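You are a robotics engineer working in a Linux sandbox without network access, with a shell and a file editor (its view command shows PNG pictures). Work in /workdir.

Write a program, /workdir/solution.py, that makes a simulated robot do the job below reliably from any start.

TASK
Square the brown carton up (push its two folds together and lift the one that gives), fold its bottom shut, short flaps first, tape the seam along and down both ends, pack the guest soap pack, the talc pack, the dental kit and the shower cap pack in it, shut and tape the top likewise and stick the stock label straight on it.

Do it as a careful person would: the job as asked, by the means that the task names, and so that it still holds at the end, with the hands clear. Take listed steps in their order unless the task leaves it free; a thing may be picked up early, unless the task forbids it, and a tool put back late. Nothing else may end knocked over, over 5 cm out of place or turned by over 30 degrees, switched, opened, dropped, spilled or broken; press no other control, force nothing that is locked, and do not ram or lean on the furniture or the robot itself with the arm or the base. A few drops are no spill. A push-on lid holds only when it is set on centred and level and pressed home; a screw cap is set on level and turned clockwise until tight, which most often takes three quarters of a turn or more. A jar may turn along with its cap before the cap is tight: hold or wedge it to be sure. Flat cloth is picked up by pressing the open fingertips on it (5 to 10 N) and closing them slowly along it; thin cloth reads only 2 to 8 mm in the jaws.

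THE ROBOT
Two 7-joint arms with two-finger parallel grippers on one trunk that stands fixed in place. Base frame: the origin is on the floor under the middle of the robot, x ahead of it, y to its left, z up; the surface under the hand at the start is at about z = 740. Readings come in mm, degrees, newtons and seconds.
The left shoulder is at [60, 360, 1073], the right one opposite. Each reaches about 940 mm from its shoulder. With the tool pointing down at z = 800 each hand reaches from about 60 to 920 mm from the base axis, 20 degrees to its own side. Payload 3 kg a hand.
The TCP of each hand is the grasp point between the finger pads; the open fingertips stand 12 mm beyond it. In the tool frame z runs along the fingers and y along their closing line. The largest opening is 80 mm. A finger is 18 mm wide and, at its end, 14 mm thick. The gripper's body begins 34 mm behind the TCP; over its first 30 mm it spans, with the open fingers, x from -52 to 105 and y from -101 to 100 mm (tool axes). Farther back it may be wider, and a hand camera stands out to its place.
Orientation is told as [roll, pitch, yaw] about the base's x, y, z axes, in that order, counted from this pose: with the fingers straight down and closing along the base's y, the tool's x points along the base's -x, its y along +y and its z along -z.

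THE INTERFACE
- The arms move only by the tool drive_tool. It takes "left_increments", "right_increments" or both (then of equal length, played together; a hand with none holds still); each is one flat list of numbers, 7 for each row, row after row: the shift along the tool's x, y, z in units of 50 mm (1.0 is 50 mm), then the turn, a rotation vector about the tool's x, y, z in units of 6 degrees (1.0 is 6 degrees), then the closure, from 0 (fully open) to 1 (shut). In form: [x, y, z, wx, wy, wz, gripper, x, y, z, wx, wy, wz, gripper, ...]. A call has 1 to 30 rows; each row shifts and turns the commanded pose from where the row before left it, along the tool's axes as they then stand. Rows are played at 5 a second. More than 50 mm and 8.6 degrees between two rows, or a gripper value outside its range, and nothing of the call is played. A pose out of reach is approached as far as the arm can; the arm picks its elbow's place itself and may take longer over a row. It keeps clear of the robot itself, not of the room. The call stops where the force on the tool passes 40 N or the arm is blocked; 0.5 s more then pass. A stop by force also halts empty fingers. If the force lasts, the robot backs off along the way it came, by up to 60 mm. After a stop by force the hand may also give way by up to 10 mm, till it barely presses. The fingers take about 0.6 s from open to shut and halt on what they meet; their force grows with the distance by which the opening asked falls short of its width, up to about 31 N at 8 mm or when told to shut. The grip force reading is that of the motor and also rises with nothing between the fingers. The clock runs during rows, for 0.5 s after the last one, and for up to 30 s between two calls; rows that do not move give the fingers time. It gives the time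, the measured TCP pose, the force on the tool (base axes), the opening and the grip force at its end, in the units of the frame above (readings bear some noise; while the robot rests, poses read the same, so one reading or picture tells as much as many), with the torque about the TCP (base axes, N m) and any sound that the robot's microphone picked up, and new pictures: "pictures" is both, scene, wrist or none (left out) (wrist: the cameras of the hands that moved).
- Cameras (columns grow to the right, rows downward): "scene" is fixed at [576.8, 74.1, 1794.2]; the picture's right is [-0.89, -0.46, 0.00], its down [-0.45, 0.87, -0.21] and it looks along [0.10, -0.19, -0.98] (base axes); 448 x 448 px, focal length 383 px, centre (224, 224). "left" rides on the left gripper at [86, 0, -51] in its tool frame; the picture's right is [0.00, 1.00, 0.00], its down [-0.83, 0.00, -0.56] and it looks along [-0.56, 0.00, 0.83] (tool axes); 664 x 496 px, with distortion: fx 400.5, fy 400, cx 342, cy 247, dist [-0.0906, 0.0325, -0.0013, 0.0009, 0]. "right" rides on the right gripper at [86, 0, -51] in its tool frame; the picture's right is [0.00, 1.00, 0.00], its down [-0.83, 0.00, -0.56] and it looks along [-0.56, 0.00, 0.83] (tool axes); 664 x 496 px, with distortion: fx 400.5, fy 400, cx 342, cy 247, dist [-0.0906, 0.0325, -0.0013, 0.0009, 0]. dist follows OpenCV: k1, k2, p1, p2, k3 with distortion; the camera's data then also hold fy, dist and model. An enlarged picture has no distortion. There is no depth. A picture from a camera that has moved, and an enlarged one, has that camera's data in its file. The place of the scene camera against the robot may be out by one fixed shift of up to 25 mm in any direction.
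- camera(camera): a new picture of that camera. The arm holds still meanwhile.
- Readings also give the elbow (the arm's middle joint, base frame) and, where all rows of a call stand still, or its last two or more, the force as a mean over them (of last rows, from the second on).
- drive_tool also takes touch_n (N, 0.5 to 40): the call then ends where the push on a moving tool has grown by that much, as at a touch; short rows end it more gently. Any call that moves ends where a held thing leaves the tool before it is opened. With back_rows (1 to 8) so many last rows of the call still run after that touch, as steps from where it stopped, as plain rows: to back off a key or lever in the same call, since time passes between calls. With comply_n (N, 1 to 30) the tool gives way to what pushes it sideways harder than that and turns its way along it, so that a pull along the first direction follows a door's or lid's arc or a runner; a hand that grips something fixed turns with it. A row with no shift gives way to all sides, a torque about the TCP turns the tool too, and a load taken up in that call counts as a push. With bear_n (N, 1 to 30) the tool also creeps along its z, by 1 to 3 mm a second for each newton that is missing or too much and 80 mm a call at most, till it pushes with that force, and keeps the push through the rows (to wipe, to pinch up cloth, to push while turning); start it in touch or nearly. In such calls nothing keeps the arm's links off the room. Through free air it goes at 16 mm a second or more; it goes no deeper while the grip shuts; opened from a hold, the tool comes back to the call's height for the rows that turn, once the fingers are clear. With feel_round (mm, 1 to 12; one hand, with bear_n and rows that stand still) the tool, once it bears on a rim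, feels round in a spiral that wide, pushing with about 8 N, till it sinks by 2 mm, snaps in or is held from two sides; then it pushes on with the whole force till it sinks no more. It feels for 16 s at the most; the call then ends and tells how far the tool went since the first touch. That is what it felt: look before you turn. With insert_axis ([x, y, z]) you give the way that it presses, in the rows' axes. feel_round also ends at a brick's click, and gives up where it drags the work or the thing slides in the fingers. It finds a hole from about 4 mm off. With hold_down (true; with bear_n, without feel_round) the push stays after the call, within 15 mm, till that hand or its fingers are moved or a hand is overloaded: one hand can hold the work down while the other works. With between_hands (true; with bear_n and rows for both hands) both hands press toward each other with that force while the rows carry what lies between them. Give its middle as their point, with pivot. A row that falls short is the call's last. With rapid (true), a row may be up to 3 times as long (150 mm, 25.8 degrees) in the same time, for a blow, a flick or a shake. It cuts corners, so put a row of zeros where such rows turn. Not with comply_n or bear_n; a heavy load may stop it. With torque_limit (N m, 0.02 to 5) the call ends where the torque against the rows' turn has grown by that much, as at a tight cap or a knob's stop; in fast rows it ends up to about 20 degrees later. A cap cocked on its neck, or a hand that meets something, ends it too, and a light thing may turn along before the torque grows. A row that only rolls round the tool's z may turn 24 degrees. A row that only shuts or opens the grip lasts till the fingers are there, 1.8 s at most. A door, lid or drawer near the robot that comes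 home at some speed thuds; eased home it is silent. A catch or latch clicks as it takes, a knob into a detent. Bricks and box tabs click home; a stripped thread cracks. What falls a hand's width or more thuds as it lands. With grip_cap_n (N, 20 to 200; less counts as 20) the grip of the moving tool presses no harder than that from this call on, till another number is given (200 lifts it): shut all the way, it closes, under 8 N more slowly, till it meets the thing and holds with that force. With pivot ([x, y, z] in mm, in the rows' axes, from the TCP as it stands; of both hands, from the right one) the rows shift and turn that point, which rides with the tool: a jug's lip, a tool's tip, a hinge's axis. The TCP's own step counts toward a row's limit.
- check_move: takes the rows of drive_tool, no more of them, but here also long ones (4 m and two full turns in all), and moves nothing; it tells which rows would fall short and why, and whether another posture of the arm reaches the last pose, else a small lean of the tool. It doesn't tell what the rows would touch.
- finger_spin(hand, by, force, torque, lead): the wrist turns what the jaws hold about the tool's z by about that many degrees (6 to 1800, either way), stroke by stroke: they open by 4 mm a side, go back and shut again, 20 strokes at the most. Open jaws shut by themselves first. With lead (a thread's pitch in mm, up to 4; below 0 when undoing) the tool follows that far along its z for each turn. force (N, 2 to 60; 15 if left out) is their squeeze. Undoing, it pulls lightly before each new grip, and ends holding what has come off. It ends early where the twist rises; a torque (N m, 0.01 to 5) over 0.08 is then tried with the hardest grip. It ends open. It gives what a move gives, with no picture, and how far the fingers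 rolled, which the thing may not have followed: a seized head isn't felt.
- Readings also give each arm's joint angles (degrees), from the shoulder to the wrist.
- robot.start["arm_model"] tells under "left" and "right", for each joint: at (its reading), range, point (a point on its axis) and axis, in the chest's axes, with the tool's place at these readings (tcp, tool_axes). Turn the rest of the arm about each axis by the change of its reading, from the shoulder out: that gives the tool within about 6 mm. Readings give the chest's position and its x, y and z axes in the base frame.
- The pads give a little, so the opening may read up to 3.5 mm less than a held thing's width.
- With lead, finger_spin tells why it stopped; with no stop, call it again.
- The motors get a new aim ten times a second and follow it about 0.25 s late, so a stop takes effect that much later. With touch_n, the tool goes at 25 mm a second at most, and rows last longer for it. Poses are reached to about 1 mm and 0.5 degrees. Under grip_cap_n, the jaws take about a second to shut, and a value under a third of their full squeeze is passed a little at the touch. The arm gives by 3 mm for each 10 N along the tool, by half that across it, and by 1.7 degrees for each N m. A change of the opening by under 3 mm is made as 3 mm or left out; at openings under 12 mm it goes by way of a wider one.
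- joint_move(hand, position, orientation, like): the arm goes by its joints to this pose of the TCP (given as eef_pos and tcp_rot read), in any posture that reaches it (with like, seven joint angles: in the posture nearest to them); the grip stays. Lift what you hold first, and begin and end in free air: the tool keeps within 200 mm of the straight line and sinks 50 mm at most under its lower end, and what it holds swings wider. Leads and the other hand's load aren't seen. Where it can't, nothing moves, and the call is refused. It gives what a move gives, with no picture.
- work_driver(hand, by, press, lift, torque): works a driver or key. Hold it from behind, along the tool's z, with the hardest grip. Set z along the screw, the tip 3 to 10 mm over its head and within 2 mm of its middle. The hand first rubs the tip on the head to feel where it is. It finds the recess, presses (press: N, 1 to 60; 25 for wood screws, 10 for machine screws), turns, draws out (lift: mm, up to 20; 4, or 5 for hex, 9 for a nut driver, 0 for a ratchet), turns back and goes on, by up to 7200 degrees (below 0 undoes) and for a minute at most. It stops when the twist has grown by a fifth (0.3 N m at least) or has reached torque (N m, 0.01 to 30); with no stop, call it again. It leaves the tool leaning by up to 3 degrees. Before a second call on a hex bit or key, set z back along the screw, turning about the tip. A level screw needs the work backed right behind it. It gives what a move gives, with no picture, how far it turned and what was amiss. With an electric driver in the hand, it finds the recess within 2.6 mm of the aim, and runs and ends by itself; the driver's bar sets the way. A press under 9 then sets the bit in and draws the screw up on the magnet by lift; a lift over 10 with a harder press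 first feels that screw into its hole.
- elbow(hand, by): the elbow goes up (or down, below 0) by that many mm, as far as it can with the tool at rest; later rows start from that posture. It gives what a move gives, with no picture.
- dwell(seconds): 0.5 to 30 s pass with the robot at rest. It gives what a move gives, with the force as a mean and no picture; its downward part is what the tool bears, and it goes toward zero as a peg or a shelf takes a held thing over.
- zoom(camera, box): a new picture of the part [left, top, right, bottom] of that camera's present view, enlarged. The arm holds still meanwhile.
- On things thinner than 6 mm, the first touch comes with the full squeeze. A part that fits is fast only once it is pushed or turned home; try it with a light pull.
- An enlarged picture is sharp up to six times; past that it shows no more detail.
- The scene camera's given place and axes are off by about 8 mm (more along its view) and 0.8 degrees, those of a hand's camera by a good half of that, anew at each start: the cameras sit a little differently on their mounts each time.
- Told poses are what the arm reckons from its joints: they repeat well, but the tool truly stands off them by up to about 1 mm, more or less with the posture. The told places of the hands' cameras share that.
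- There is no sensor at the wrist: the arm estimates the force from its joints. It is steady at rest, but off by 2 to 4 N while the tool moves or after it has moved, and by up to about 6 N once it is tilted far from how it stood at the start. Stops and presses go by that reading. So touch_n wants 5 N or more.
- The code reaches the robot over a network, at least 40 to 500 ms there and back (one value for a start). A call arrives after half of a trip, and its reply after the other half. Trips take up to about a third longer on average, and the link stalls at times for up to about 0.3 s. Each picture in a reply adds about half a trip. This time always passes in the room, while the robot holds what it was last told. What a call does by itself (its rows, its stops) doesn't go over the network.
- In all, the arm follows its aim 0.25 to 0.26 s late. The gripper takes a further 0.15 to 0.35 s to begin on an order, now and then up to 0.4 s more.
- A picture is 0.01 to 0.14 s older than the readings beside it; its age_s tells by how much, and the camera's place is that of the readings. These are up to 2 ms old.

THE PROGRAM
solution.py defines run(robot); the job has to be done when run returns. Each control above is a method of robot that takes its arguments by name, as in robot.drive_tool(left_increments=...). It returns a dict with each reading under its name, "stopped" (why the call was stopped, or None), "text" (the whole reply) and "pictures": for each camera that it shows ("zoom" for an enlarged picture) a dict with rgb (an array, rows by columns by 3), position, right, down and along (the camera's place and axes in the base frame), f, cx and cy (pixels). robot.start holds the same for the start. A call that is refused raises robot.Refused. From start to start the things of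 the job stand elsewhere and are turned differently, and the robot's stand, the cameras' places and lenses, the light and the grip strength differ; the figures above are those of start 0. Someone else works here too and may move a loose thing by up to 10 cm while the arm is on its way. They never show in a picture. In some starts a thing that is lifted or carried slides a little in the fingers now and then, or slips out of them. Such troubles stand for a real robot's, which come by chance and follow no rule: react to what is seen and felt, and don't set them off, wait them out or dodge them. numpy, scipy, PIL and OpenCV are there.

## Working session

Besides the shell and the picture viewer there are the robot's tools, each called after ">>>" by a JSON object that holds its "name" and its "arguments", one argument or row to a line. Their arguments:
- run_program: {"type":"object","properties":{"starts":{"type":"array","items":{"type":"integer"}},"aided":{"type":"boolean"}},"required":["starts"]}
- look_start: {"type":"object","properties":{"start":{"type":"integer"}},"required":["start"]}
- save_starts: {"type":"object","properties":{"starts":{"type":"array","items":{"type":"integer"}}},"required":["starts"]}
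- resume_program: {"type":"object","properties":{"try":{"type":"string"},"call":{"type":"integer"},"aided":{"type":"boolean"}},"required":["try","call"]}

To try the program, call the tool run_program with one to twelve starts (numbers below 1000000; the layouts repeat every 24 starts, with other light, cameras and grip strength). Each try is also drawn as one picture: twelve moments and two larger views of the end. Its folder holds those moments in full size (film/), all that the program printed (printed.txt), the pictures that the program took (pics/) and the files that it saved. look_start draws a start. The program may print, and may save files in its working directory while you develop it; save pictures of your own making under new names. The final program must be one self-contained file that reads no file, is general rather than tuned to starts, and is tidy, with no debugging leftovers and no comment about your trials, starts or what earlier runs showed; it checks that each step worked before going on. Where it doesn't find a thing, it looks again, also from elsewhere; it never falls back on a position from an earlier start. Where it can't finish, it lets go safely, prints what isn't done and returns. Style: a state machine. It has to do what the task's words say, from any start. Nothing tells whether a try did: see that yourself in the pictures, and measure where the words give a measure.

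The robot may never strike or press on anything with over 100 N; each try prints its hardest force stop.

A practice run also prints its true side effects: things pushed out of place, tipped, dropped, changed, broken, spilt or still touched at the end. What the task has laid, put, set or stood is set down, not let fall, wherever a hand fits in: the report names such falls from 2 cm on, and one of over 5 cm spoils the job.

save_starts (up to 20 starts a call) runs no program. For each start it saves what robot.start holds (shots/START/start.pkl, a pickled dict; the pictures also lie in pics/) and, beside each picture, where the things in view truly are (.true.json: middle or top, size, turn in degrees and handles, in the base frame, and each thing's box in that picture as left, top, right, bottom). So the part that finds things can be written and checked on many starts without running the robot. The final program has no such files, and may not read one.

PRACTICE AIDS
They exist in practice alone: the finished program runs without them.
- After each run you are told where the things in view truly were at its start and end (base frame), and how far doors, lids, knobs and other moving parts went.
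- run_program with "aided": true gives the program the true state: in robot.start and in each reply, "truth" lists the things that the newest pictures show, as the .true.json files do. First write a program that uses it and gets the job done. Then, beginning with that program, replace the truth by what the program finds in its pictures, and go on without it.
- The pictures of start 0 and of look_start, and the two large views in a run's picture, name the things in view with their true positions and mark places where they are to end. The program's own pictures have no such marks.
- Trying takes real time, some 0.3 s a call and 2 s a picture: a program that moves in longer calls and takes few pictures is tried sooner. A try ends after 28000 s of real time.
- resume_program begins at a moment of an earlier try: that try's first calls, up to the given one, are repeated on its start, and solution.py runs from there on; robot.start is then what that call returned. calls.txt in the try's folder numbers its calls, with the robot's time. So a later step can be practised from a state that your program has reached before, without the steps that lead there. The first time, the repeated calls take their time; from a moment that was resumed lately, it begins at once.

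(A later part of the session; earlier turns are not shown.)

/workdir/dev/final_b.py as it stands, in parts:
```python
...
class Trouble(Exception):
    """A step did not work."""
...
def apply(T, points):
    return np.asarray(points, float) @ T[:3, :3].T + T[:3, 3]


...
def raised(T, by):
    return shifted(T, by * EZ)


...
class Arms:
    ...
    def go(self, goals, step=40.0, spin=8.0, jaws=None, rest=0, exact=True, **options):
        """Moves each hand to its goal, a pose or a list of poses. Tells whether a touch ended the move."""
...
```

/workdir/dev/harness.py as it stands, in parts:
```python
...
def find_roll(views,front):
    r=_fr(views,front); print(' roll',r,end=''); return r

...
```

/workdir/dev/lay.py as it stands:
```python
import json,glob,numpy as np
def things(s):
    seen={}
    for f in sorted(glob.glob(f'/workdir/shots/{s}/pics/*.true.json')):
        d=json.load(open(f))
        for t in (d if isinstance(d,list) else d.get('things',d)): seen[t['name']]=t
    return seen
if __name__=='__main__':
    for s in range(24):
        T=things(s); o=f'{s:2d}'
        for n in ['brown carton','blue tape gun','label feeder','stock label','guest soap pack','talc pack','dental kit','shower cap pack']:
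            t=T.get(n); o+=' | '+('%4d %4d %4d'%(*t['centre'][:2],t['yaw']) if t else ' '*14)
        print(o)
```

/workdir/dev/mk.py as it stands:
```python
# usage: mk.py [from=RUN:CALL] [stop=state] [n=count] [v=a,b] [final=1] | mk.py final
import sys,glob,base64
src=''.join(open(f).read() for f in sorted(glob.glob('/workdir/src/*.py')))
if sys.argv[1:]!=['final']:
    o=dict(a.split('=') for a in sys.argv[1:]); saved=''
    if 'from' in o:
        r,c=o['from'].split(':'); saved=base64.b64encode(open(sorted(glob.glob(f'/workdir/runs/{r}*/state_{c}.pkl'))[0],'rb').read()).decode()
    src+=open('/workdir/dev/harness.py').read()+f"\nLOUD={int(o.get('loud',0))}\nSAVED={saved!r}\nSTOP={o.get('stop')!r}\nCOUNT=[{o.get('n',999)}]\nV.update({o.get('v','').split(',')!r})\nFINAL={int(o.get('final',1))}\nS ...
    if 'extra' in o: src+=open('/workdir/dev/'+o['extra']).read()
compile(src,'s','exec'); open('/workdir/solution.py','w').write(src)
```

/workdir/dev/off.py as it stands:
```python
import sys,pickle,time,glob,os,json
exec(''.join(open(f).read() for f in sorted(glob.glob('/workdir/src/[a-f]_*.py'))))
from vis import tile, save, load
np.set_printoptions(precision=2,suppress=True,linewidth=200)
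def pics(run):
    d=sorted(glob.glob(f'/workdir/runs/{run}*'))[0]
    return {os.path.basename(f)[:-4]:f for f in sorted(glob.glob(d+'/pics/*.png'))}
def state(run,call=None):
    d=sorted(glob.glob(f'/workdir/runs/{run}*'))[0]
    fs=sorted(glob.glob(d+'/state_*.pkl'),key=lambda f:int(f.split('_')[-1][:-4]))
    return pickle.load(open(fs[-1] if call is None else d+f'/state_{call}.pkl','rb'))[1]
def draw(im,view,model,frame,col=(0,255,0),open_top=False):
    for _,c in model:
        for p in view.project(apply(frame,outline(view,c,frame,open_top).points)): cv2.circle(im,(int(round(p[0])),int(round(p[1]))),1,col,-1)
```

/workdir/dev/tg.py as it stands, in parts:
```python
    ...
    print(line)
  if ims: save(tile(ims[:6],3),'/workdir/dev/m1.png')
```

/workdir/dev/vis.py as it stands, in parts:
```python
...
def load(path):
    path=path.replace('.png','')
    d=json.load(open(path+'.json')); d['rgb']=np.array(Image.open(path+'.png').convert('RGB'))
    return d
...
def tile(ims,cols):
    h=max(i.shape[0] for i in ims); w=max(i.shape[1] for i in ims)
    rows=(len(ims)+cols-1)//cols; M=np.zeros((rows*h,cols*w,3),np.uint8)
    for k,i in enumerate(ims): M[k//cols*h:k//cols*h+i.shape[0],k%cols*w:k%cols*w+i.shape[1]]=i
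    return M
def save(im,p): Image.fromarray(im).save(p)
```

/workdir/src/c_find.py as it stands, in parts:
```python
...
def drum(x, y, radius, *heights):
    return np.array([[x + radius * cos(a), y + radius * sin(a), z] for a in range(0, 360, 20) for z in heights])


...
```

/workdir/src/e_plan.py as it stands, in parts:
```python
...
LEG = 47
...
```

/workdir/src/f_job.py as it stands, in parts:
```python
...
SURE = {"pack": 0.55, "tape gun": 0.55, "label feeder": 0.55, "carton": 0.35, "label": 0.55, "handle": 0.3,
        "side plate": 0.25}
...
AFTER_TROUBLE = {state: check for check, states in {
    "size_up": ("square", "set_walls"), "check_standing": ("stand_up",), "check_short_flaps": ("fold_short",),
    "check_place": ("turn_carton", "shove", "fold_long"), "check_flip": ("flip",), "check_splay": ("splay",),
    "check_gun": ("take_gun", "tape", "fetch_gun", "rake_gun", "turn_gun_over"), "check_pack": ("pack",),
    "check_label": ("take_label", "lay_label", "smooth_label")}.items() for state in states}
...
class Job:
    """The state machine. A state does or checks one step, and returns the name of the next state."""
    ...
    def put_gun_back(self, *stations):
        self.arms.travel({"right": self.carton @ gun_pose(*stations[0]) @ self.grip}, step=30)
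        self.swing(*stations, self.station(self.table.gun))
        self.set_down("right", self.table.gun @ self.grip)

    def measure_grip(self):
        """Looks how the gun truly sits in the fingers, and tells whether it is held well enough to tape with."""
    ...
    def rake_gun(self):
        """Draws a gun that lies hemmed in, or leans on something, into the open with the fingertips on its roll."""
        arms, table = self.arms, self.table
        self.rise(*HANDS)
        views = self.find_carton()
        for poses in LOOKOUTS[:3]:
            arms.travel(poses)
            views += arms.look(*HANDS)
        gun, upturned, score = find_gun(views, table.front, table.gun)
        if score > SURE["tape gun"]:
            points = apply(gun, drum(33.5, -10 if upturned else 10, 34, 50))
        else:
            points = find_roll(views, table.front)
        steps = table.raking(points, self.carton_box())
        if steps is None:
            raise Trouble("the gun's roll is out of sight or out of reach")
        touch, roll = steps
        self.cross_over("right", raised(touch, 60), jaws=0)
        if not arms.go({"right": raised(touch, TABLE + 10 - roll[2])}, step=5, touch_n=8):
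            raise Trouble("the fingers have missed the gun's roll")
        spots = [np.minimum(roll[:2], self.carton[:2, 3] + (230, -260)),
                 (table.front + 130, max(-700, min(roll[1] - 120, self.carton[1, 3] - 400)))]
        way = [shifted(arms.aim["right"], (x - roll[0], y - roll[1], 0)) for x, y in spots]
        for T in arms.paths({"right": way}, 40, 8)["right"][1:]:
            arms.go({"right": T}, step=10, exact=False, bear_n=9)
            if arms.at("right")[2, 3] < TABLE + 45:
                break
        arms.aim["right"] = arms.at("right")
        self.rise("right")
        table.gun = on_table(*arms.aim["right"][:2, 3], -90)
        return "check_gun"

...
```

```bash
cd /workdir; python3 - <<'E'
p='src/f_job.py'; s=open(p).read()
s=s.replace('''        if score > SURE["tape gun"]:
            points = apply(gun, drum(33.5, -10 if upturned else 10, 34, 50))
        else:
            points = find_roll(views, table.front)
''','''        if score > SURE["tape gun"]:
            points, bearing = apply(gun, drum(33.5, -10 if upturned else 10, 34, 50)), {}
        else:
            points, bearing = find_roll(views, table.front), {"bear_n": 9}
''')
s=s.replace('''            raise Trouble("the fingers have missed the gun's roll")
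''','''            raise Trouble("the fingers have missed the gun's roll")
        arms.go({"right": raised(arms.aim["right"], -4)})
''')
s=s.replace('''step=10, exact=False, bear_n=9)''','''step=10, exact=False, **bearing)''')
open(p,'w').write(s)
E
grep -n "def rake_gun" -A36 src/f_job.py; cd dev; python3 mk.py from=098_start104:180 stop=check_tape v=rake_gun
```

```text
859:    def rake_gun(self):
860-        """Draws a gun that lies hemmed in, or leans on something, into the open with the fingertips on its roll."""
861-        arms, table = self.arms, self.table
862-        self.rise(*HANDS)
863-        views = self.find_carton()
864-        for poses in LOOKOUTS[:3]:
865-            arms.travel(poses)
866-            views += arms.look(*HANDS)
867-        gun, upturned, score = find_gun(views, table.front, table.gun)
868-        if score > SURE["tape gun"]:
869-            points, bearing = apply(gun, drum(33.5, -10 if upturned else 10, 34, 50)), {}
870-        else:
871-            points, bearing = find_roll(views, table.front), {"bear_n": 9}
872-        steps = table.raking(points, self.carton_box())
873-        if steps is None:
874-            raise Trouble("the gun's roll is out of sight or out of reach")
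875-        touch, roll = steps
876-        self.cross_over("right", raised(touch, 60), jaws=0)
877-        if not arms.go({"right": raised(touch, TABLE + 10 - roll[2])}, step=5, touch_n=8):
878-            raise Trouble("the fingers have missed the gun's roll")
879-        arms.go({"right": raised(arms.aim["right"], -4)})
880-        spots = [np.minimum(roll[:2], self.carton[:2, 3] + (230, -260)),
881-                 (table.front + 130, max(-700, min(roll[1] - 120, self.carton[1, 3] - 400)))]
882-        way = [shifted(arms.aim["right"], (x - roll[0], y - roll[1], 0)) for x, y in spots]
883-        for T in arms.paths({"right": way}, 40, 8)["right"][1:]:
884-            arms.go({"right": T}, step=10, exact=False, **bearing)
885-            if arms.at("right")[2, 3] < TABLE + 45:
886-                break
887-        arms.aim["right"] = arms.at("right")
888-        self.rise("right")
889-        table.gun = on_table(*arms.aim["right"][:2, 3], -90)
890-        return "check_gun"
891-
892-    def check_tape(self):
893-        self.shape = "shut" if self.tape_ran and not self.bottom_up else "open"
894-        views = self.find_carton()
895-        if not self.tape_ran or self.shows(views, "orange", (-105, 105), (-8, 8), self.rim) < 0.75:
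```

>>> {"name": "resume_program", "arguments": {
  "try": "098_start104",
  "call": 180,
  "aided": true
}}

```text
start 104: the program ran to its end; ended at 588 s after 89 calls; force stops 0; side effects: none; picture: runs/103_start104/film.png
truly, at the start (base frame, mm): brown carton middle [720.0, -225.0, 742.0], turned -90.0 degrees; guest soap pack middle [591.0, 10.0, 756.0], turned 14.0 degrees; brown carton inside top [675.0, -225.0, 818.0], turned -90.0 degrees; talc pack middle [849.0, 150.0, 757.0], turned -114.0 degrees; dental kit middle [690.0, 10.0, 754.0], turned -93.0 degrees; shower cap pack middle [732.0, 177.0, 754.0], turned 44.0 degrees; stock label middle [845.0, 0.0, 815.0], turned -90.0 degrees; brown carton back bottom flap middle [631.0, -375.0, 751.0], turned to 0.0 degrees (shut 90.0, open 0.0); brown carton front bottom flap middle [631.0, -225.0, 742.0], turned to 0.0 degrees (shut 90.0, open 0.0); brown carton left bottom flap middle [635.0, -190.0, 748.0], turned to 0.0 degrees (shut 90.0, open 0.0); brown carton back wall middle [720.0, -375.0, 751.0], turned to 178.0 degrees (shut 90.0, open 0.0); brown carton left wall middle [720.0, -190.0, 748.0], turned to 2.0 degrees (shut 90.0, open 0.0); brown carton back top flap middle [809.0, -375.0, 751.0], turned to 0.0 degrees (shut 90.0, open 0.0); brown carton front top flap middle [809.0, -225.0, 742.0], turned to 0.0 degrees (shut 90.0, open 0.0); brown carton left top flap middle [805.0, -190.0, 748.0], turned to 0.0 degrees (shut 90.0, open 0.0); label feeder middle [871.0, 0.0, 777.0], turned -90.0 degrees
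truly, at the end (base frame, mm): brown carton middle [626.0, -88.0, 866.0], turned -180.0 degrees; guest soap pack middle [592.0, 140.0, 756.0], turned 0.0 degrees; brown carton inside top [627.0, -164.0, 911.0], turned -180.0 degrees; talc pack middle [819.0, 202.0, 757.0], turned -113.0 degrees; dental kit middle [611.0, 240.0, 754.0], turned -180.0 degrees; shower cap pack middle [732.0, 177.0, 754.0], turned 44.0 degrees; stock label middle [845.0, 0.0, 815.0], turned -90.0 degrees; blue tape gun middle [745.0, -641.0, 769.0], turned 7.0 degrees; brown carton front bottom flap middle [627.0, -118.0, 940.0], turned to 53.2 degrees (shut 90.0, open 0.0); label feeder middle [871.0, 0.0, 777.0], turned -90.0 degrees; brown carton left bottom flap middle [698.0, -163.0, 914.0], turned to 88.4 degrees (shut 90.0, open 0.0); brown carton left wall middle [737.0, -164.0, 866.0], turned to 88.3 degrees (shut 90.0, open 0.0); brown carton front top flap middle [626.0, -88.0, 778.0], turned to 1.2 degrees (shut 90.0, open 0.0); brown carton back wall middle [623.0, -241.0, 866.0], turned to 91.7 degrees (shut 90.0, open 0.0); brown carton back bottom flap middle [623.0, -211.0, 940.0], turned to 53.1 degrees (shut 90.0, open 0.0); brown carton right bottom flap middle [551.0, -166.0, 914.0], turned to 88.4 degrees (shut 90.0, open 0.0)
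truly, parts that move: brown carton back bottom flap turns from 90 (shut) to 0 (open) degrees: 0 at the start, 0 to 53.1 on the way, 53.1 at the end; brown carton front bottom flap turns from 90 (shut) to 0 (open) degrees: 0 at the start, 0 to 53.2 on the way, 53.2 at the end; brown carton left bottom flap turns from 90 (shut) to 0 (open) degrees: 0 at the start, 0 to 88.4 on the way, 88.4 at the end; brown carton back wall turns from 90 (shut) to 0 (open) degrees: 178 at the start, 91.7 to 178 on the way, 91.7 at the end; brown carton left wall turns from 90 (shut) to 0 (open) degrees: 2 at the start, 2 to 88.3 on the way, 88.3 at the end; brown carton back top flap turns from 90 (shut) to 0 (open) degrees: 0 at the start, 0 to 1 on the way, 1 at the end; brown carton front top flap turns from 90 (shut) to 0 (open) degrees: 0 at the start, 0 to 1.2 on the way, 1.2 at the end; brown carton left top flap turns from 90 (shut) to 0 (open) degrees: 0 at the start, 0 to 0 on the way, 0 at the end
STOP at check_tape 268
END 268 587.1
```

```bash
cd /workdir; cat runs/103_start104/log.txt | cut -c1-380 | grep -v " L p="; cd dev; cat > x_mid.py <<'E'

def _mid(self):
    beside = 145, self.rim - LEG, 90, -125, 90
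    CUR[0]='mid'
    if not self.measure_grip():
        self.put_gun_back(beside, (60, 0, 90, -400, 90), (60, 0, 90, -400, 30))
        raise Trouble("the gun had slipped in the fingers and is laid down")
    raise Stop
Job.mid=_mid
AFTER_TROUBLE['mid']='check_gun'
E
python3 mk.py from=098_start104:158 stop=flip extra=x_mid.py v=mid
```

```text
[rake_gun 180]

    #194 R p=[ 906. -250.  861.] e=[ 0.2 -0.2  1.3] F=[ 1.7  1.2 -1.5] o=0.0  
    #195 R p=[ 905. -250.  812.] e=[0. 0. 0.] F=[0.7 1.9 2.1] o=0.0  stopped in row 13 (right hand): the force on the tool changed by as much as was asked; the commanded pose now lies on the row's line, as far along as the tool got
    #196 R p=[ 906. -251.  811.] e=[ 0.4 -1.4  3. ] F=[-0.9 -1.3  7.1] o=0.0  
    #197 R p=[ 894. -284.  808.] e=[0.8 1.5 0. ] F=[2.6 2.6 3.3] o=0.0  
    #198 R p=[ 883. -320.  808.] e=[0.6 0.2 0.1] F=[2.2 0.6 0.8] o=0.0  
    #199 R p=[ 871. -356.  808.] e=[0.2 0.  0.1] F=[1.1 1.5 0.8] o=0.0  
    #200 R p=[ 860. -391.  808.] e=[ 1.1  0.2 -0.3] F=[ 1.6  0.1 -0.3] o=0.0  
    #201 R p=[ 848. -426.  808.] e=[ 0.6 -0.1  0.3] F=[ 1.2  0.4 -1.2] o=0.0  
    #202 R p=[ 819. -446.  808.] e=[0.8 0.2 0. ] F=[ 0.6 -0.2 -1.1] o=0.0  
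    #203 R p=[ 789. -467.  808.] e=[ 0.5 -0.9 -0.3] F=[ 0.6 -1.1  0.5] o=0.0  
    #204 R p=[ 760. -486.  808.] e=[ 0.7  0.5 -0.4] F=[0.5 1.  0.8] o=0.0  
    #205 R p=[ 731. -507.  808.] e=[ 0.8 -0.5 -0.2] F=[1.1 2.  0.6] o=0.0  
    #206 R p=[ 702. -527.  807.] e=[ 1.  -0.7 -0.7] F=[0.1 0.  0.2] o=0.0  
    #207 R p=[ 673. -547.  808.] e=[ 1.1 -1.  -0.3] F=[ 1.5 -0.1 -1.3] o=0.0  
    #208 R p=[ 643. -567.  808.] e=[ 0.7 -0.8 -0.3] F=[ 1.8  1.1 -0.3] o=0.0  
    #209 R p=[ 642. -566. 1029.] e=[-0.6  1.1 -0.7] F=[ 1.2  2.6 -1.9] o=0.0  [check_gun 209]  gun [ 684. -573.] -92 s=0.00  gun [ 908. -312.] 18 s=0.00  gun [ 904. -296.] 21 s=0.00  gun [ 927. -230.] -86U s=0.60  gun [ 927. -232.] -85U s=0.59[rake_gun 222]

    #236 R p=[ 883. -279.  863.] e=[0.  0.1 0.8] F=[ 1.4 -0.5  0.3] o=0.0  
    #237 R p=[ 884. -280.  806.] e=[0. 0. 0.] F=[ 2.2 -1.3  3. ] o=0.0  stopped in row 15 (right hand): the force on the tool changed by as much as was asked; the commanded pose now lies on the row's line, as far along as the tool got
    #238 R p=[ 884. -280.  806.] e=[-0.4  0.   3.4] F=[ 0.9 -2.8  7.3] o=0.0  
    #239 R p=[ 876. -314.  805.] e=[-0.1  1.6  3. ] F=[3.6 0.8 6.2] o=0.0  
    #240 R p=[ 867. -350.  805.] e=[-0.1  1.4  2.9] F=[3.5 2.3 5.3] o=0.0  
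    #241 R p=[ 859. -385.  805.] e=[0.2 2.5 2.8] F=[3.6 2.  5.4] o=0.0  
    #242 R p=[ 850. -421.  805.] e=[0.1 2.3 2.7] F=[2.9 2.1 6.6] o=0.0  
    #243 R p=[ 821. -442.  805.] e=[0.1 1.6 2.7] F=[4.1 1.1 5.9] o=0.0  
    #244 R p=[ 792. -462.  805.] e=[-0.2  0.8  2.8] F=[3.4 1.  5.9] o=0.0  
    #245 R p=[ 762. -482.  805.] e=[-0.   1.6  2.7] F=[3.9 0.  6.3] o=0.0  
    #246 R p=[ 733. -502.  805.] e=[-0.1  1.3  2.6] F=[4.8 0.9 6.2] o=0.0  
    #247 R p=[ 703. -522.  805.] e=[-0.8  1.2  2.5] F=[2.4 1.  7.9] o=0.0  
    #248 R p=[ 674. -542.  805.] e=[-0.3  1.6  2.4] F=[3.9 0.9 6.7] o=0.0  
    #249 R p=[ 644. -562.  804.] e=[-1.5  1.3  2.2] F=[2.5 0.7 8.5] o=0.0  
    #250 R p=[ 645. -562. 1027.] e=[ 1.1  0.  -3.4] F=[ 1.3  0.2 -0.7] o=0.0  [check_gun 250]  gun [ 718. -543.] -114U s=0.62  gun [ 718. -543.] -114U s=0.57[turn_gun_over 254][check_gun 266]  gun [ 748. -639.] 7 s=0.84STOP at check_tape 268
END 268 587.1
W=88.3 B[88 88 53 53] T[. . 1 .] t90
```

>>> {"name": "resume_program", "arguments": {
  "try": "098_start104",
  "call": 158,
  "aided": true
}}

```text
start 104: the program ran to its end; ended at 681 s after 157 calls; force stops 0; side effects: none; picture: runs/104_start104/film.png
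truly, at the start (base frame, mm): brown carton middle [720.0, -225.0, 742.0], turned -90.0 degrees; guest soap pack middle [591.0, 10.0, 756.0], turned 14.0 degrees; brown carton inside top [675.0, -225.0, 818.0], turned -90.0 degrees; talc pack middle [849.0, 150.0, 757.0], turned -114.0 degrees; dental kit middle [690.0, 10.0, 754.0], turned -93.0 degrees; shower cap pack middle [732.0, 177.0, 754.0], turned 44.0 degrees; stock label middle [845.0, 0.0, 815.0], turned -90.0 degrees; brown carton back bottom flap middle [631.0, -375.0, 751.0], turned to 0.0 degrees (shut 90.0, open 0.0); brown carton front bottom flap middle [631.0, -225.0, 742.0], turned to 0.0 degrees (shut 90.0, open 0.0); brown carton left bottom flap middle [635.0, -190.0, 748.0], turned to 0.0 degrees (shut 90.0, open 0.0); brown carton back wall middle [720.0, -375.0, 751.0], turned to 178.0 degrees (shut 90.0, open 0.0); brown carton left wall middle [720.0, -190.0, 748.0], turned to 2.0 degrees (shut 90.0, open 0.0); brown carton back top flap middle [809.0, -375.0, 751.0], turned to 0.0 degrees (shut 90.0, open 0.0); brown carton front top flap middle [809.0, -225.0, 742.0], turned to 0.0 degrees (shut 90.0, open 0.0); brown carton left top flap middle [805.0, -190.0, 748.0], turned to 0.0 degrees (shut 90.0, open 0.0); label feeder middle [871.0, 0.0, 777.0], turned -90.0 degrees
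truly, at the end (base frame, mm): brown carton middle [623.0, -84.0, 866.0], turned -179.0 degrees; brown carton inside top [624.0, -161.0, 911.0], turned -179.0 degrees; talc pack middle [819.0, 202.0, 757.0], turned -113.0 degrees; dental kit middle [611.0, 240.0, 754.0], turned -180.0 degrees; stock label middle [845.0, 0.0, 815.0], turned -90.0 degrees; brown carton back bottom flap middle [619.0, -200.0, 917.0], turned to 90.1 degrees (shut 90.0, open 0.0); brown carton front bottom flap middle [624.0, -122.0, 917.0], turned to 90.3 degrees (shut 90.0, open 0.0); brown carton back wall middle [619.0, -238.0, 866.0], turned to 92.1 degrees (shut 90.0, open 0.0); brown carton right bottom flap middle [548.0, -163.0, 913.0], turned to 90.0 degrees (shut 90.0, open 0.0); brown carton left bottom flap middle [695.0, -159.0, 913.0], turned to 90.0 degrees (shut 90.0, open 0.0); brown carton right wall middle [509.0, -162.0, 866.0], turned to 87.9 degrees (shut 90.0, open 0.0); brown carton left wall middle [733.0, -160.0, 866.0], turned to 87.9 degrees (shut 90.0, open 0.0); brown carton back top flap middle [619.0, -237.0, 778.0], turned to 0.9 degrees (shut 90.0, open 0.0); brown carton front top flap middle [623.0, -85.0, 778.0], turned to 1.5 degrees (shut 90.0, open 0.0); brown carton right top flap middle [510.0, -162.0, 782.0], turned to -0.0 degrees (shut 90.0, open 0.0); brown carton left top flap middle [733.0, -160.0, 782.0], turned to 0.0 degrees (shut 90.0, open 0.0)
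truly, parts that move: brown carton back bottom flap turns from 90 (shut) to 0 (open) degrees: 0 at the start, 0 to 90.3 on the way, 90.1 at the end; brown carton front bottom flap turns from 90 (shut) to 0 (open) degrees: 0 at the start, 0 to 90.3 on the way, 90.3 at the end; brown carton left bottom flap turns from 90 (shut) to 0 (open) degrees: 0 at the start, 0 to 90 on the way, 90 at the end; brown carton back wall turns from 90 (shut) to 0 (open) degrees: 178 at the start, 91.7 to 178 on the way, 92.1 at the end; brown carton left wall turns from 90 (shut) to 0 (open) degrees: 2 at the start, 2 to 88.3 on the way, 87.9 at the end; brown carton back top flap turns from 90 (shut) to 0 (open) degrees: 0 at the start, 0 to 1.7 on the way, 0.9 at the end; brown carton front top flap turns from 90 (shut) to 0 (open) degrees: 0 at the start, 0 to 2 on the way, 1.5 at the end; brown carton left top flap turns from 90 (shut) to 0 (open) degrees: 0 at the start, 0 to 0 on the way, 0 at the end
Trouble in mid: the gun had slipped in the fingers and is laid down
Trouble in tape: stopped in row 7 (right hand): the held thing left the tool; the commanded pose is now the measured one
STOP at flip 314
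END 314 679.4
```

```bash
cd /workdir; cat runs/104_start104/log.txt | cut -c1-420
```

```text
 slip -75.2 roller [-115.7    0.   123.7] s=0.27 slide 0.0/0.07 true c[27. -0. 30.] h[-65. -18.  15.]
    #160 R p=[ 805. -292. 1129.] e=[-0.2 -0.1  0.2] F=[-1.8  0.3 -2.7] o=21.8  
    #162 R p=[ 626. -672.  792.] e=[-0.1 -1.1  2.8] F=[0.6 1.9 4. ] o=21.8  
    #163 R p=[ 626. -672.  792.] e=[ 0.  -0.6 -0.5] F=[-1.   1.   3.7] o=21.8  
    #164 R p=[ 626. -673.  784.] e=[0. 0. 0.] F=[ 0.  -0.7  4. ] o=21.8  stopped in row 5 (right hand): the force on the tool changed by as much as was asked; the commanded pose now lies on the row's line, as far along as the tool got
    #165 R p=[ 626. -674.  785.] e=[ 0.  -0.5  0.2] F=[ 1.9 -0.7 -0.1] o=49.6  
    #166 R p=[ 626. -668.  829.] e=[ 0.2  3.1 -2.1] F=[ 0.9 -0.5  1.3] o=49.6  Trouble in mid: the gun had slipped in the fingers and is laid down
[recover 166][check_gun 172]  gun [ 762. -634.] 9 s=0.82[check_tape 174]  fits 0.54 0.54  C [ 621. -161.] 0 s=0.54 a=90 e=[-2.4  5. ] 0.5 W=88.3 B[88 . 53 53] T[0 . 1 1] t90
[check_place 177]  fits 0.55 0.55  C [ 621. -161.] 1 s=0.55 a=90 e=[-2.4  5. ] 0.7 W=88.3 B[88 . 53 53] T[. -0 1 1] t90
[fold_long 180][take_gun 196]  gun [ 762. -634.] 9 s=0.84[tape 205]
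    #206 R p=[ 726. -514.  814.] e=[0. 0. 0.] F=[ 2.4 -1.2  0.1] o=0.0  stopped in row 7 (right hand): the held thing left the tool; the commanded pose is now the measured oneTrouble in tape: stopped in row 7 (right hand): the held thing left the tool; the commanded pose is now the measured one
[recover 206][check_gun 212]  gun [ 756. -554.] -17 s=0.80  gun [ 755. -555.] -18 s=0.81[fetch_gun 216][check_gun 225]  gun [ 739. -634.] 10 s=0.84[check_tape 227]  fits 0.53 0.53  C [ 616. -159.] -0 s=0.53 a=90 e=[-1.9  5.1] 0.9 W=88.1 B[88 . 53 53] T[0 . 2 1] t90
[check_place 230]  fits 0.53 0.53  C [ 616. -159.] -0 s=0.53 a=90 e=[-1.9  5.1] 0.6 W=88.1 B[88 . 53 53] T[. -0 2 1] t90
[fold_long 233][take_gun 249]  gun [ 739. -634.] 10 s=0.84[tape 258] slip 3.0 roller [ -0.9   0.  -10.1] s=0.71 slide 0.0/0.89 true c[ 1.  0. 30.] h[-93. -17.  30.] slip 0.9 roller [-0.2  0.  -2.7] s=0.79 slide 2.0/0.95 true c[ 1. -0. 30.] h[-92. -17.  30.] slip 0.0 roller [0.  0.  0.3] s=0.75 slide 0.5/0.99 true c[ 1.  0. 30.] h[-93. -17.  30.] cut_tape=48.000 slip -1.2 roller [0.2 0.  4.1] s=0.79 slide -0.5/0.98 tr
 shows=1.000STOP at flip 314
END 314 679.4
W=87.9 B[90 90 90 90] T[0 -0 2 1] t90
```

```bash
cd /workdir; python3 dev/mk.py final; for s in 109 102 138; do echo $s; head -75 runs/098_start$s/calls.txt | awk '{printf "%s:%s%s ", $1,$2,substr($4,1,1)}'; echo; ls runs/098_start$s/pics/*.png | sed 's/.*\///;s/.png//' | sort -n | head -24 | tr '\n' ' '; echo; ls runs/098_start$s/film | tr '\n' ' '; echo; done
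cd dev; python3 - <<'E'
from off import *
ims=[]
for st in ('109','102','138'):
    P=pics('098_start'+st); ks=[k for k in P if int(k[:3])>8]
    ks=ks[:next(i for i,k in enumerate(ks) if 'right' in k)-1]
    row=[]
    for k in ks[:6]:
        im=np.ascontiguousarray(load(P[k])['rgb']); im=cv2.resize(im,None,fx=.42,fy=.42,interpolation=cv2.INTER_AREA)
        cv2.putText(im,st+' '+k,(3,14),0,.5,(255,0,0),1); row.append(im)
    ims+=row+[row[0]*0]*(6-len(row))
save(tile(ims,6),'/workdir/dev/m1.png')
E
```

```text
109
1:2.2d 2:2.4c 3:2.8c 4:6.3d 5:6.5c 6:6.8c 7:21.3d 8:21.6c 9:23.4d 10:25.8d 11:27.9d 12:31.8d 13:32.7d 14:35.0d 15:36.5d 16:38.2d 17:43.9d 18:44.1c 19:46.1d 20:48.4d 21:49.7d 22:51.1d 23:52.5d 24:54.0d 25:55.4d 26:56.6d 27:58.0d 28:59.5d 29:60.7d 30:62.2d 31:63.8d 32:65.9d 33:69.2d 34:69.4c 35:71.3d 36:73.6d 37:75.0d 38:76.3d 39:77.6d 40:79.0d 41:80.3d 42:81.8d 43:83.6d 44:88.0d 45:88.3c 46:90.1d 47:92.5d 48:94.8d 49:98.6d 50:99.5d 51:101.8d 52:103.4d 53:104.9d 54:108.2d 55:108.5c 56:108.8c 57:113.1d 58:114.4d 59:116.2d 60:117.8d 61:119.3d 62:120.6d 63:122.0d 64:123.3d 65:129.5d 66:131.1d 67:133.6d 68:133.8c 69:134.2c 70:137.8d 71:139.5d 72:141.7d 73:144.0d 74:145.6d 75:150.0d 
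000_left 000_right 000_scene 002_left 003_right 006_left 007_right 010_left 023_left 043_left 057_left 070_left 071_right 086_left 087_right 119_left 120_right 132_left 133_right 143_left 144_right 155_left 156_right 176_right 
00_0s.png 01_50s.png 02_71s.png 03_113s.png 04_166s.png 05_224s.png 06_343s.png 07_431s.png 08_604s.png 09_826s.png 10_921s.png 11_1023s.png 
102
1:2.4d 2:2.5c 3:2.8c 4:6.2d 5:6.3c 6:6.6c 7:19.8d 8:20.2c 9:22.0d 10:24.2d 11:25.5d 12:27.0d 13:28.1d 14:29.6d 15:31.1d 16:33.2d 17:36.4d 18:36.5c 19:39.9d 20:40.0c 21:41.8d 22:44.1d 23:47.1d 24:50.6d 25:51.4d 26:53.7d 27:55.2d 28:56.6d 29:61.0d 30:61.2c 31:63.1d 32:65.4d 33:68.2d 34:71.3d 35:72.1d 36:74.7d 37:76.4d 38:77.8d 39:81.5d 40:81.7c 41:82.0c 42:86.3d 43:87.6d 44:89.2d 45:90.7d 46:92.2d 47:93.5d 48:94.8d 49:100.1d 50:101.6d 51:104.1d 52:104.2c 53:104.5c 54:107.8d 55:109.5d 56:111.6d 57:113.9d 58:115.5d 59:119.9d 60:122.8d 61:126.7d 62:128.3d 63:131.6d 64:135.1d 65:141.9d 66:142.8d 67:144.1d 68:145.4d 69:146.7d 70:149.7d 71:153.4d 72:163.1d 73:166.8d 74:169.1d 75:172.4d 
000_left 000_right 000_scene 002_left 003_right 006_left 007_right 010_left 023_left 025_left 039_left 052_left 053_right 067_left 068_right 100_left 101_right 114_left 115_right 125_left 126_right 138_left 139_right 159_right 
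00_0s.png 01_42s.png 02_68s.png 03_108s.png 04_153s.png 05_221s.png 06_298s.png 07_412s.png 08_572s.png 09_781s.png 10_869s.png 11_982s.png 
138
1:2.1d 2:2.2c 3:2.3c 4:5.5d 5:5.6c 6:5.7c 7:18.0d 8:18.1c 9:19.7d 10:21.9d 11:24.0d 12:26.2d 13:27.0d 14:29.1d 15:30.7d 16:32.1d 17:35.6d 18:35.7c 19:37.5d 20:39.7d 21:42.1d 22:45.6d 23:46.6d 24:48.7d 25:50.3d 26:51.9d 27:57.4d 28:57.5c 29:59.1d 30:61.3d 31:64.1d 32:65.3d 33:66.6d 34:67.6d 35:69.0d 36:70.4d 37:72.6d 38:75.1d 39:75.2c 40:77.0d 41:79.5d 42:79.6c 43:83.7d 44:83.8c 45:85.4d 46:87.6d 47:90.0d 48:93.2d 49:94.1d 50:96.3d 51:97.9d 52:99.5d 53:102.9d 54:103.0c 55:103.1c 56:107.1d 57:108.4d 58:110.0d 59:111.3d 60:112.7d 61:113.9d 62:118.9d 63:120.3d 64:122.8d 65:122.9c 66:123.0c 67:126.0d 68:127.5d 69:129.5d 70:131.7d 71:133.3d 72:134.7d 73:138.9d 74:141.7d 75:145.5d 
000_left 000_right 000_scene 002_left 003_right 006_left 007_right 010_left 023_left 036_left 049_left 053_left 056_left 069_left 070_right 082_left 083_right 117_left 118_right 130_left 131_right 141_left 142_right 153_left 
00_0s.png 01_29s.png 02_70s.png 03_96s.png 04_142s.png 05_185s.png 06_304s.png 07_377s.png 08_529s.png 09_654s.png 10_858s.png 11_950s.png 
```

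View /workdir/dev/m1.png

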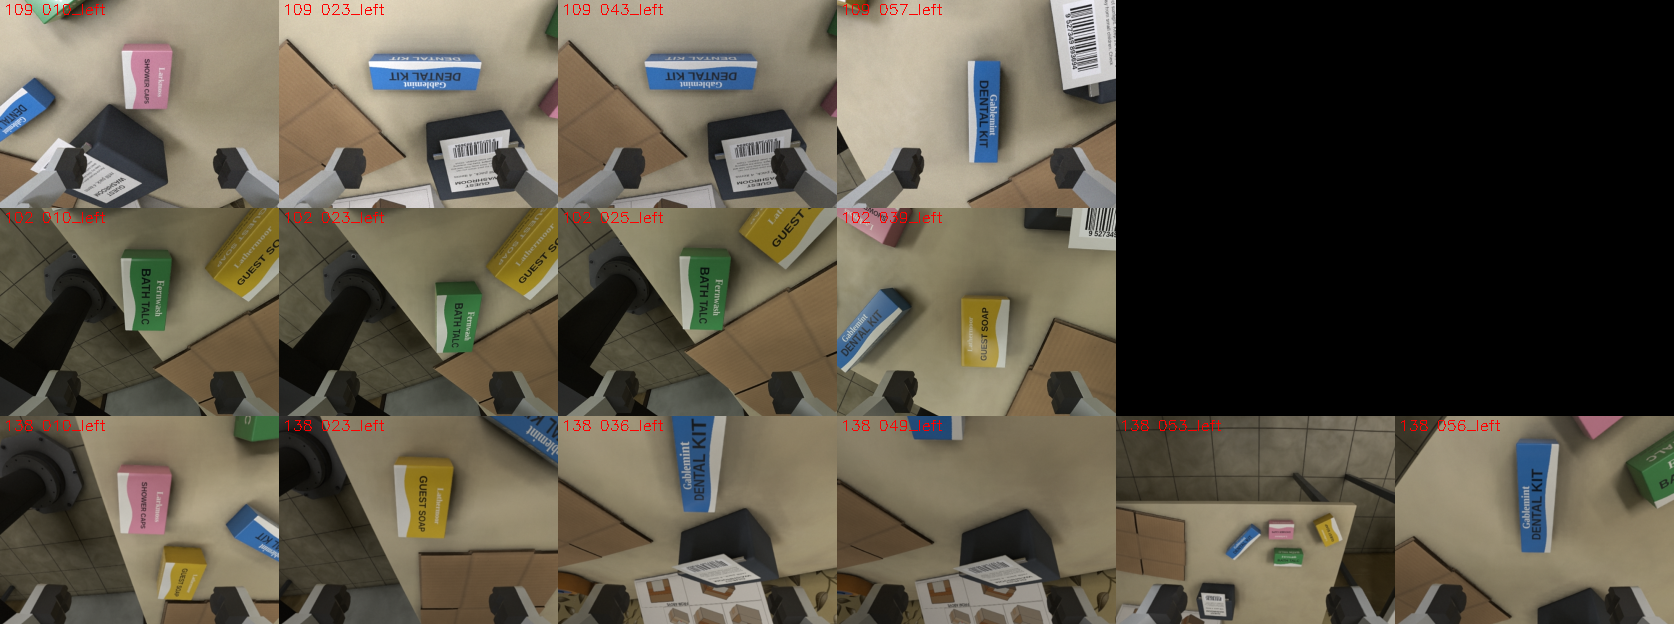

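```bash
cd /workdir/dev; python3 mk.py stop=drag v=clear_space
```

```text
(no output)
```

>>> {"name": "run_program", "arguments": {
  "starts": [109],
  "aided": true
}}

```text
start 109: the program ran to its end; ended at 79 s after 37 calls; force stops 0; side effects: none; picture: runs/105_start109/film.png
truly, at the start (base frame, mm): brown carton middle [710.0, -209.0, 742.0], turned -76.0 degrees; guest soap pack middle [509.0, 207.0, 756.0], turned -33.0 degrees; brown carton inside top [667.0, -220.0, 818.0], turned -76.0 degrees; talc pack middle [645.0, 209.0, 757.0], turned -112.0 degrees; dental kit middle [650.0, 11.0, 754.0], turned -108.0 degrees; shower cap pack middle [761.0, 169.0, 754.0], turned -52.0 degrees; stock label middle [768.0, 42.0, 815.0], turned -95.0 degrees; brown carton left bottom flap middle [620.0, -196.0, 748.0], turned to 0.0 degrees (shut 90.0, open 0.0); brown carton front bottom flap middle [624.0, -231.0, 742.0], turned to 0.0 degrees (shut 90.0, open 0.0); brown carton back bottom flap middle [660.0, -376.0, 751.0], turned to 0.0 degrees (shut 90.0, open 0.0); brown carton left wall middle [702.0, -175.0, 748.0], turned to 2.0 degrees (shut 90.0, open 0.0); brown carton back wall middle [746.0, -355.0, 751.0], turned to 178.0 degrees (shut 90.0, open 0.0); label feeder middle [794.0, 40.0, 777.0], turned -95.0 degrees; brown carton left top flap middle [784.0, -155.0, 748.0], turned to 0.0 degrees (shut 90.0, open 0.0); brown carton front top flap middle [797.0, -188.0, 742.0], turned to 0.0 degrees (shut 90.0, open 0.0); brown carton back top flap middle [833.0, -334.0, 751.0], turned to 0.0 degrees (shut 90.0, open 0.0)
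truly, at the end (base frame, mm): brown carton middle [710.0, -209.0, 742.0], turned -76.0 degrees; guest soap pack middle [509.0, 207.0, 756.0], turned -33.0 degrees; brown carton inside top [667.0, -220.0, 818.0], turned -76.0 degrees; talc pack middle [645.0, 209.0, 757.0], turned -112.0 degrees; dental kit middle [615.0, 319.0, 754.0], turned -150.0 degrees; shower cap pack middle [757.0, 200.0, 754.0], turned -120.0 degrees; stock label middle [768.0, 42.0, 815.0], turned -95.0 degrees; label feeder middle [794.0, 40.0, 777.0], turned -95.0 degrees; blue tape gun middle [682.0, -580.0, 769.0], turned 21.0 degrees; brown carton right bottom flap middle [672.0, -409.0, 744.0], turned to -0.0 degrees (shut 90.0, open 0.0); brown carton back bottom flap middle [660.0, -376.0, 751.0], turned to 0.0 degrees (shut 90.0, open 0.0)
truly, parts that move: brown carton left bottom flap turns from 90 (shut) to 0 (open) degrees: 0 at the start, 0 to 0 on the way, 0 at the end; brown carton front bottom flap turns from 90 (shut) to 0 (open) degrees: 0 at the start, 0 to 0 on the way, 0 at the end; brown carton back bottom flap turns from 90 (shut) to 0 (open) degrees: 0 at the start, 0 to 0 on the way, 0 at the end; brown carton left wall turns from 90 (shut) to 0 (open) degrees: 2 at the start, 2 to 2 on the way, 2 at the end; brown carton back wall turns from 90 (shut) to 0 (open) degrees: 178 at the start, 178 to 178 on the way, 178 at the end; brown carton left top flap turns from 90 (shut) to 0 (open) degrees: 0 at the start, 0 to 0 on the way, 0 at the end; brown carton front top flap turns from 90 (shut) to 0 (open) degrees: 0 at the start, 0 to 0 on the way, 0 at the end; brown carton back top flap turns from 90 (shut) to 0 (open) degrees: 0 at the start, 0 to 0 on the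 way, 0 at the end
STOP at drag 36
END 36 78.5
```

```bash
cd /workdir; cat runs/105_start109/log.txt | cut -c1-300
```

```text
[survey 0]    front 421.0 left 450.0 Q [ 561. -170.] W [ 581. -220.] 5; brown  [2.4 0.6] 0.1 blue t [3.  0.7] -0.2 stock  [1.6 1.1] -0.8 talc p [0.6 0.7] 0.2 guest  [ 0.8 -0.8] -0.6 shower [ 0.4 -0.3] 0.3 dental [0.6 1.6] 0.3
[clear_space 6]
    #7 L p=[761. 168. 877.] e=[-0.5 -0.5  0.7] F=[ 0.3  0.6 -0.7] o=80.0    pack show [761. 168.] 128 (70, 50, 28) s=0.83
    #9 L p=[761. 168. 806.] e=[ 0.1  0.2 -0.2] F=[-0.4  1.5  1.1] o=74.0  
    #10 L p=[761. 168. 766.] e=[0.4 0.1 0.2] F=[ 1.2  0.9 -0.3] o=74.0  
    #11 L p=[761. 168. 766.] e=[0.3 0.  0. ] F=[ 1.2  0.9 -0.3] o=48.4  
    #12 L p=[757. 200. 806.] e=[ 0.6  0.3 -0.3] F=[ 0.4  0.6 -0.9] o=48.4  
    #13 L p=[755. 199. 788.] e=[-0.7 -0.6  0.1] F=[ 0.1  1.4 -0.9] o=48.4  
    #14 L p=[756. 200. 766.] e=[ 0.5 -0.1  4.3] F=[-0.1  0.8  4.2] o=48.4  
    #15 L p=[756. 200. 766.] e=[ 0.5 -0.1  4.4] F=[ 0.5 -0.2 -0.5] o=59.2  
    #16 L p=[756. 200. 826.] e=[-0.1  0.1  0.2] F=[-0.3 -0.6 -1.8] o=59.2  [clear_space 16]
    #17 L p=[654.  11. 894.] e=[-0.1 -0.   1. ] F=[ 0.6  0.9 -1.9] o=80.0    pack dent [650.  11.] 72 (125, 36, 28) s=0.87
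    #19 L p=[654.  10. 798.] e=[0.2 0.  0.1] F=[ 0.8  0.9 -0.6] o=40.0  
    #20 L p=[653.  10. 786.] e=[-0.3  0.3 -0.6] F=[-1.1  0.5 -0.5] o=4.8  
    #21 L p=[653.  10. 785.] e=[-0.2  0.1  0.2] F=[-1.6  1.  -0.8] o=4.8  
    #22 L p=[654.  10. 783.] e=[-0.   0.   0.4] F=[-1.8  1.   1.8] o=4.8  
    #23 L p=[654.  10. 782.] e=[-0.1  0.1  1.8] F=[-2.1  1.2  4.3] o=4.8  
    #24 L p=[654.  10. 782.] e=[-0.1  0.1  2.8] F=[-2.8  1.7  6.3] o=4.8  
    #25 L p=[644.  -7. 783.] e=[0.3 0.7 3. ] F=[0.7 3.2 5.4] o=4.8  
    #26 L p=[643.  -7. 842.] e=[-0.8  0.7 -0.7] F=[-1.2 -1.1 -1.8] o=4.8  [clear_space 26]
    #27 L p=[640.  -7. 876.] e=[ 0.3 -0.5  0.2] F=[-0.1  1.6 -0.4] o=80.0    pack dent [640.  -6.] 72 (125, 36, 28) s=0.87
    #29 L p=[640.  -5. 806.] e=[ 0.8  0.8 -0.2] F=[0.5 0.2 0. ] o=60.0  
    #30 L p=[640.  -6. 766.] e=[ 0.6  0.6 -0.4] F=[0.1 1.7 0. ] o=60.0  
    #31 L p=[640.  -6. 766.] e=[ 0.6  0.6 -0.3] F=[0.1 1.7 0.1] o=34.8  
    #32 L p=[616. 320. 806.] e=[-0.2  0.4  0.5] F=[0.  0.5 0. ] o=34.8  
    #33 L p=[616. 320. 787.] e=[ 0.2 -0.4 -0.7] F=[ 0.4 -0.1 -0.2] o=34.8  
    #34 L p=[616. 320. 766.] e=[0. 0. 0.] F=[-0.4  1.2  0.7] o=34.8  stopped in row 7 (left hand): the force on the tool changed by as much as was asked; the commanded pose now lies on the row's line, as far along as the tool got
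    #35 L p=[616. 320. 766.] e=[0.  0.1 0. ] F=[-0.6  0.7 -0.3] o=44.8  
    #36 L p=[615. 320. 826.] e=[-0.8  0.   0. ] F=[-0.9  1.5 -0.6] o=44.8  [clear_space 36]STOP at drag 36
END 36 78.5
W=0 B[. -0 . 0] T[. . . .] t0
```

```bash
cd /workdir; python3 dev/mk.py final; awk 'length>120' solution.py | wc -l; python3 -m pyflakes solution.py 2>&1 | head; diff dev/final_b.py solution.py; cd dev; timeout 500 python3 dry.py 2>&1 | tail -8; cd ..; python3 dev/mk.py final; tail -3 solution.py
```

```text
0
python3.13: No module named pyflakes
441,442c441,453
< def find_roll(views, spots):
<     """The middle of the gun's roll, however the gun lies: among these spots, where most views show its colour."""
---
> def find_long_slide(view, gun):
>     """How far the gun has slid forward in the fingers, if so far that its handle is seen to end."""
>     for slide in range(108, 47, -4):
>         across = apply(gun, grid([slide - 152], np.linspace(-30, -5, 6), [20]))
>         if not colour_share([view], across, "blue", "dark"):
>             return slide
>     return 0
> 
> 
> def find_roll(views, front):
>     """A point on top of the gun's roll, however the gun lies, or none: from where most views show its colour."""
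>     spots = grid(np.arange(front, front + 520, 8), np.arange(-900, 200, 8), [TABLE])
>     spots = spots + np.outer(np.arange(15, 250, 8), EZ)[:, None]
446c457
<         return None
---
>         return []
448c459
<     return likely[near[:, near.sum(axis=0).argmax()]].mean(axis=0)
---
>     return [likely[near[:, near.sum(axis=0).argmax()]].mean(axis=0) + 20 * EZ]
867c878
<     def right_hand_room(self, T, opening, carton):
---
>     def right_hand_room(self, T, opening, carton, girth=95):
870c881
<         clear = min(self.hand_room(T, opening, None, carton, self.board), room(forearm, *carton) - 95)
---
>         clear = min(self.hand_room(T, opening, None, carton, self.board), room(forearm, *carton) - girth)
899,900c910,911
<     def raking(self, point, carton):
<         """A clear pose of the right hand with its fingertips at this point."""
---
>     def raking(self, points, carton):
>         """A clear pose of the right hand with its fingertips at one of these points, and that point."""
902c913,914
<         for forward, leftward, twist in grid((0, 12, 24, 36), (0, 15, 30), range(0, 360, 45)):
---
>         poses = grid((0, 12, 24, 36), (0, 15, 30, 40), range(0, 360, 45))
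>         for point, (forward, leftward, twist) in itertools.product(points, poses):
904,905c916,917
<             if (clear := self.right_hand_room(T, 0, carton)) > 0:
<                 options.append((10 * lack(clear, 15) + forward + leftward, T))
---
>             if (clear := self.right_hand_room(T, 0, carton, girth=70)) > 0:
>                 options.append((10 * lack(clear, 20) + forward + leftward, T, point))
1605a1618,1622
>     def put_gun_back(self, *stations):
>         self.arms.travel({"right": self.carton @ gun_pose(*stations[0]) @ self.grip}, step=30)
>         self.swing(*stations, self.station(self.table.gun))
>         self.set_down("right", self.table.gun @ self.grip)
> 
1607c1624
<         """Looks how the gun truly sits in the fingers: its own weight and each push may shift it there."""
---
>         """Looks how the gun truly sits in the fingers, and tells whether it is held well enough to tape with."""
1611,1614c1628,1631
<         plate_in_sight = gap(self.grip, gun_grasp())[1] < 6
<         if handle_score < SURE["handle"] or (plate_in_sight and plate_score < SURE["side plate"]):
<             raise Trouble("the gun has slipped in the fingers")
<         self.grip = inverse(slip @ pose(slide * EX)) @ self.grip
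---
>         plate_hidden = gap(self.grip, gun_grasp())[1] > 6
>         seated = handle_score > SURE["handle"] and (plate_hidden or plate_score > SURE["side plate"])
>         shift = slip @ pose(slide * EX) if seated else pose(find_long_slide(view, gun) * EX)
>         self.grip = inverse(shift) @ self.grip
1616,1617c1633,1637
<         if self.grip[2, 3] > gun_grasp()[2, 3] + 10:
<             raise Trouble("the gun has slid to the fingertips")
---
>         return seated and self.grip[2, 3] < gun_grasp()[2, 3] + 10
> 
>     def check_grip(self):
>         if not self.measure_grip():
>             raise Trouble("the gun has slipped in the fingers")
1641d1660
<         self.measure_grip()
1678c1697,1698
<         self.swing(self.station(self.table.gun), (150, 0, 90, -390, 30), (145, self.rim - LEG, 90, -125, 90))
---
>         beside = 145, self.rim - LEG, 90, -125, 90
>         self.swing(self.station(self.table.gun), (150, 0, 90, -390, 30), beside)
1679a1700,1702
>         if not self.measure_grip():
>             self.put_gun_back(beside, (60, 0, 90, -400, 90), (60, 0, 90, -400, 30))
>             raise Trouble("the gun had slipped in the fingers and is laid down")
1683c1706
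<         self.measure_grip()
---
>         self.check_grip()
1693a1717
>         self.check_grip()
1700,1701c1724
<         self.swing(beside, self.station(self.table.gun))
<         self.set_down("right", self.table.gun @ self.grip)
---
>         self.put_gun_back(beside)
1762,1764c1785,1790
<         spots = grid(np.arange(table.front, table.front + 520, 8), np.arange(-900, 200, 8), [0])
<         roll = find_roll(views, spots + np.outer(np.arange(15, 250, 8) + TABLE, EZ)[:, None])
<         steps = None if roll is None else table.raking(roll + 20 * EZ, self.carton_box())
---
>         gun, upturned, score = find_gun(views, table.front, table.gun)
>         if score > SURE["tape gun"]:
>             points, bearing = apply(gun, drum(33.5, -10 if upturned else 10, 34, 50)), {}
>         else:
>             points, bearing = find_roll(views, table.front), {"bear_n": 9}
>         steps = table.raking(points, self.carton_box())
1767,1768c1793,1795
<         self.cross_over("right", raised(steps[0], 60), jaws=0)
<         if not arms.go({"right": raised(steps[0], TABLE - 10 - roll[2])}, step=5, touch_n=8):
---
>         touch, roll = steps
>         self.cross_over("right", raised(touch, 60), jaws=0)
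>         if not arms.go({"right": raised(touch, TABLE + 10 - roll[2])}, step=5, touch_n=8):
1770,1771c1797,1799
<         side = self.carton[1, 3]
<         spots = [(roll[0], min(roll[1], side - 260)), (table.front + 130, max(-700, min(roll[1] - 120, side - 400)))]
---
>         arms.go({"right": raised(arms.aim["right"], -4)})
>         spots = [np.minimum(roll[:2], self.carton[:2, 3] + (230, -260)),
>                  (table.front + 130, max(-700, min(roll[1] - 120, self.carton[1, 3] - 400)))]
1773c1801,1804
<         arms.go({"right": way}, step=10, exact=False, bear_n=9)
---
>         for T in arms.paths({"right": way}, 40, 8)["right"][1:]:
>             arms.go({"right": T}, step=10, exact=False, **bearing)
>             if arms.at("right")[2, 3] < TABLE + 45:
>                 break
1776c1807
<         table.gun = on_table(*spots[1], -90)
---
>         table.gun = on_table(*arms.aim["right"][:2, 3], -90)
TROUBLE 8 tape the gun had slipped in the fingers and is laid down
TROUBLE 11 tape the gun had slipped in the fingers and is laid down
TROUBLE 13 tape the gun had slipped in the fingers and is laid down
TROUBLE 15 tape the gun had slipped in the fingers and is laid down
TROUBLE 17 tape the gun had slipped in the fingers and is laid down
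TROUBLE 19 tape the gun had slipped in the fingers and is laid down
TROUBLE 21 tape the gun had slipped in the fingers and is laid down
TROUBLE 23 tape the gun had slipped in the fingers and is laid down

def run(robot):
    Job(robot).run()
```

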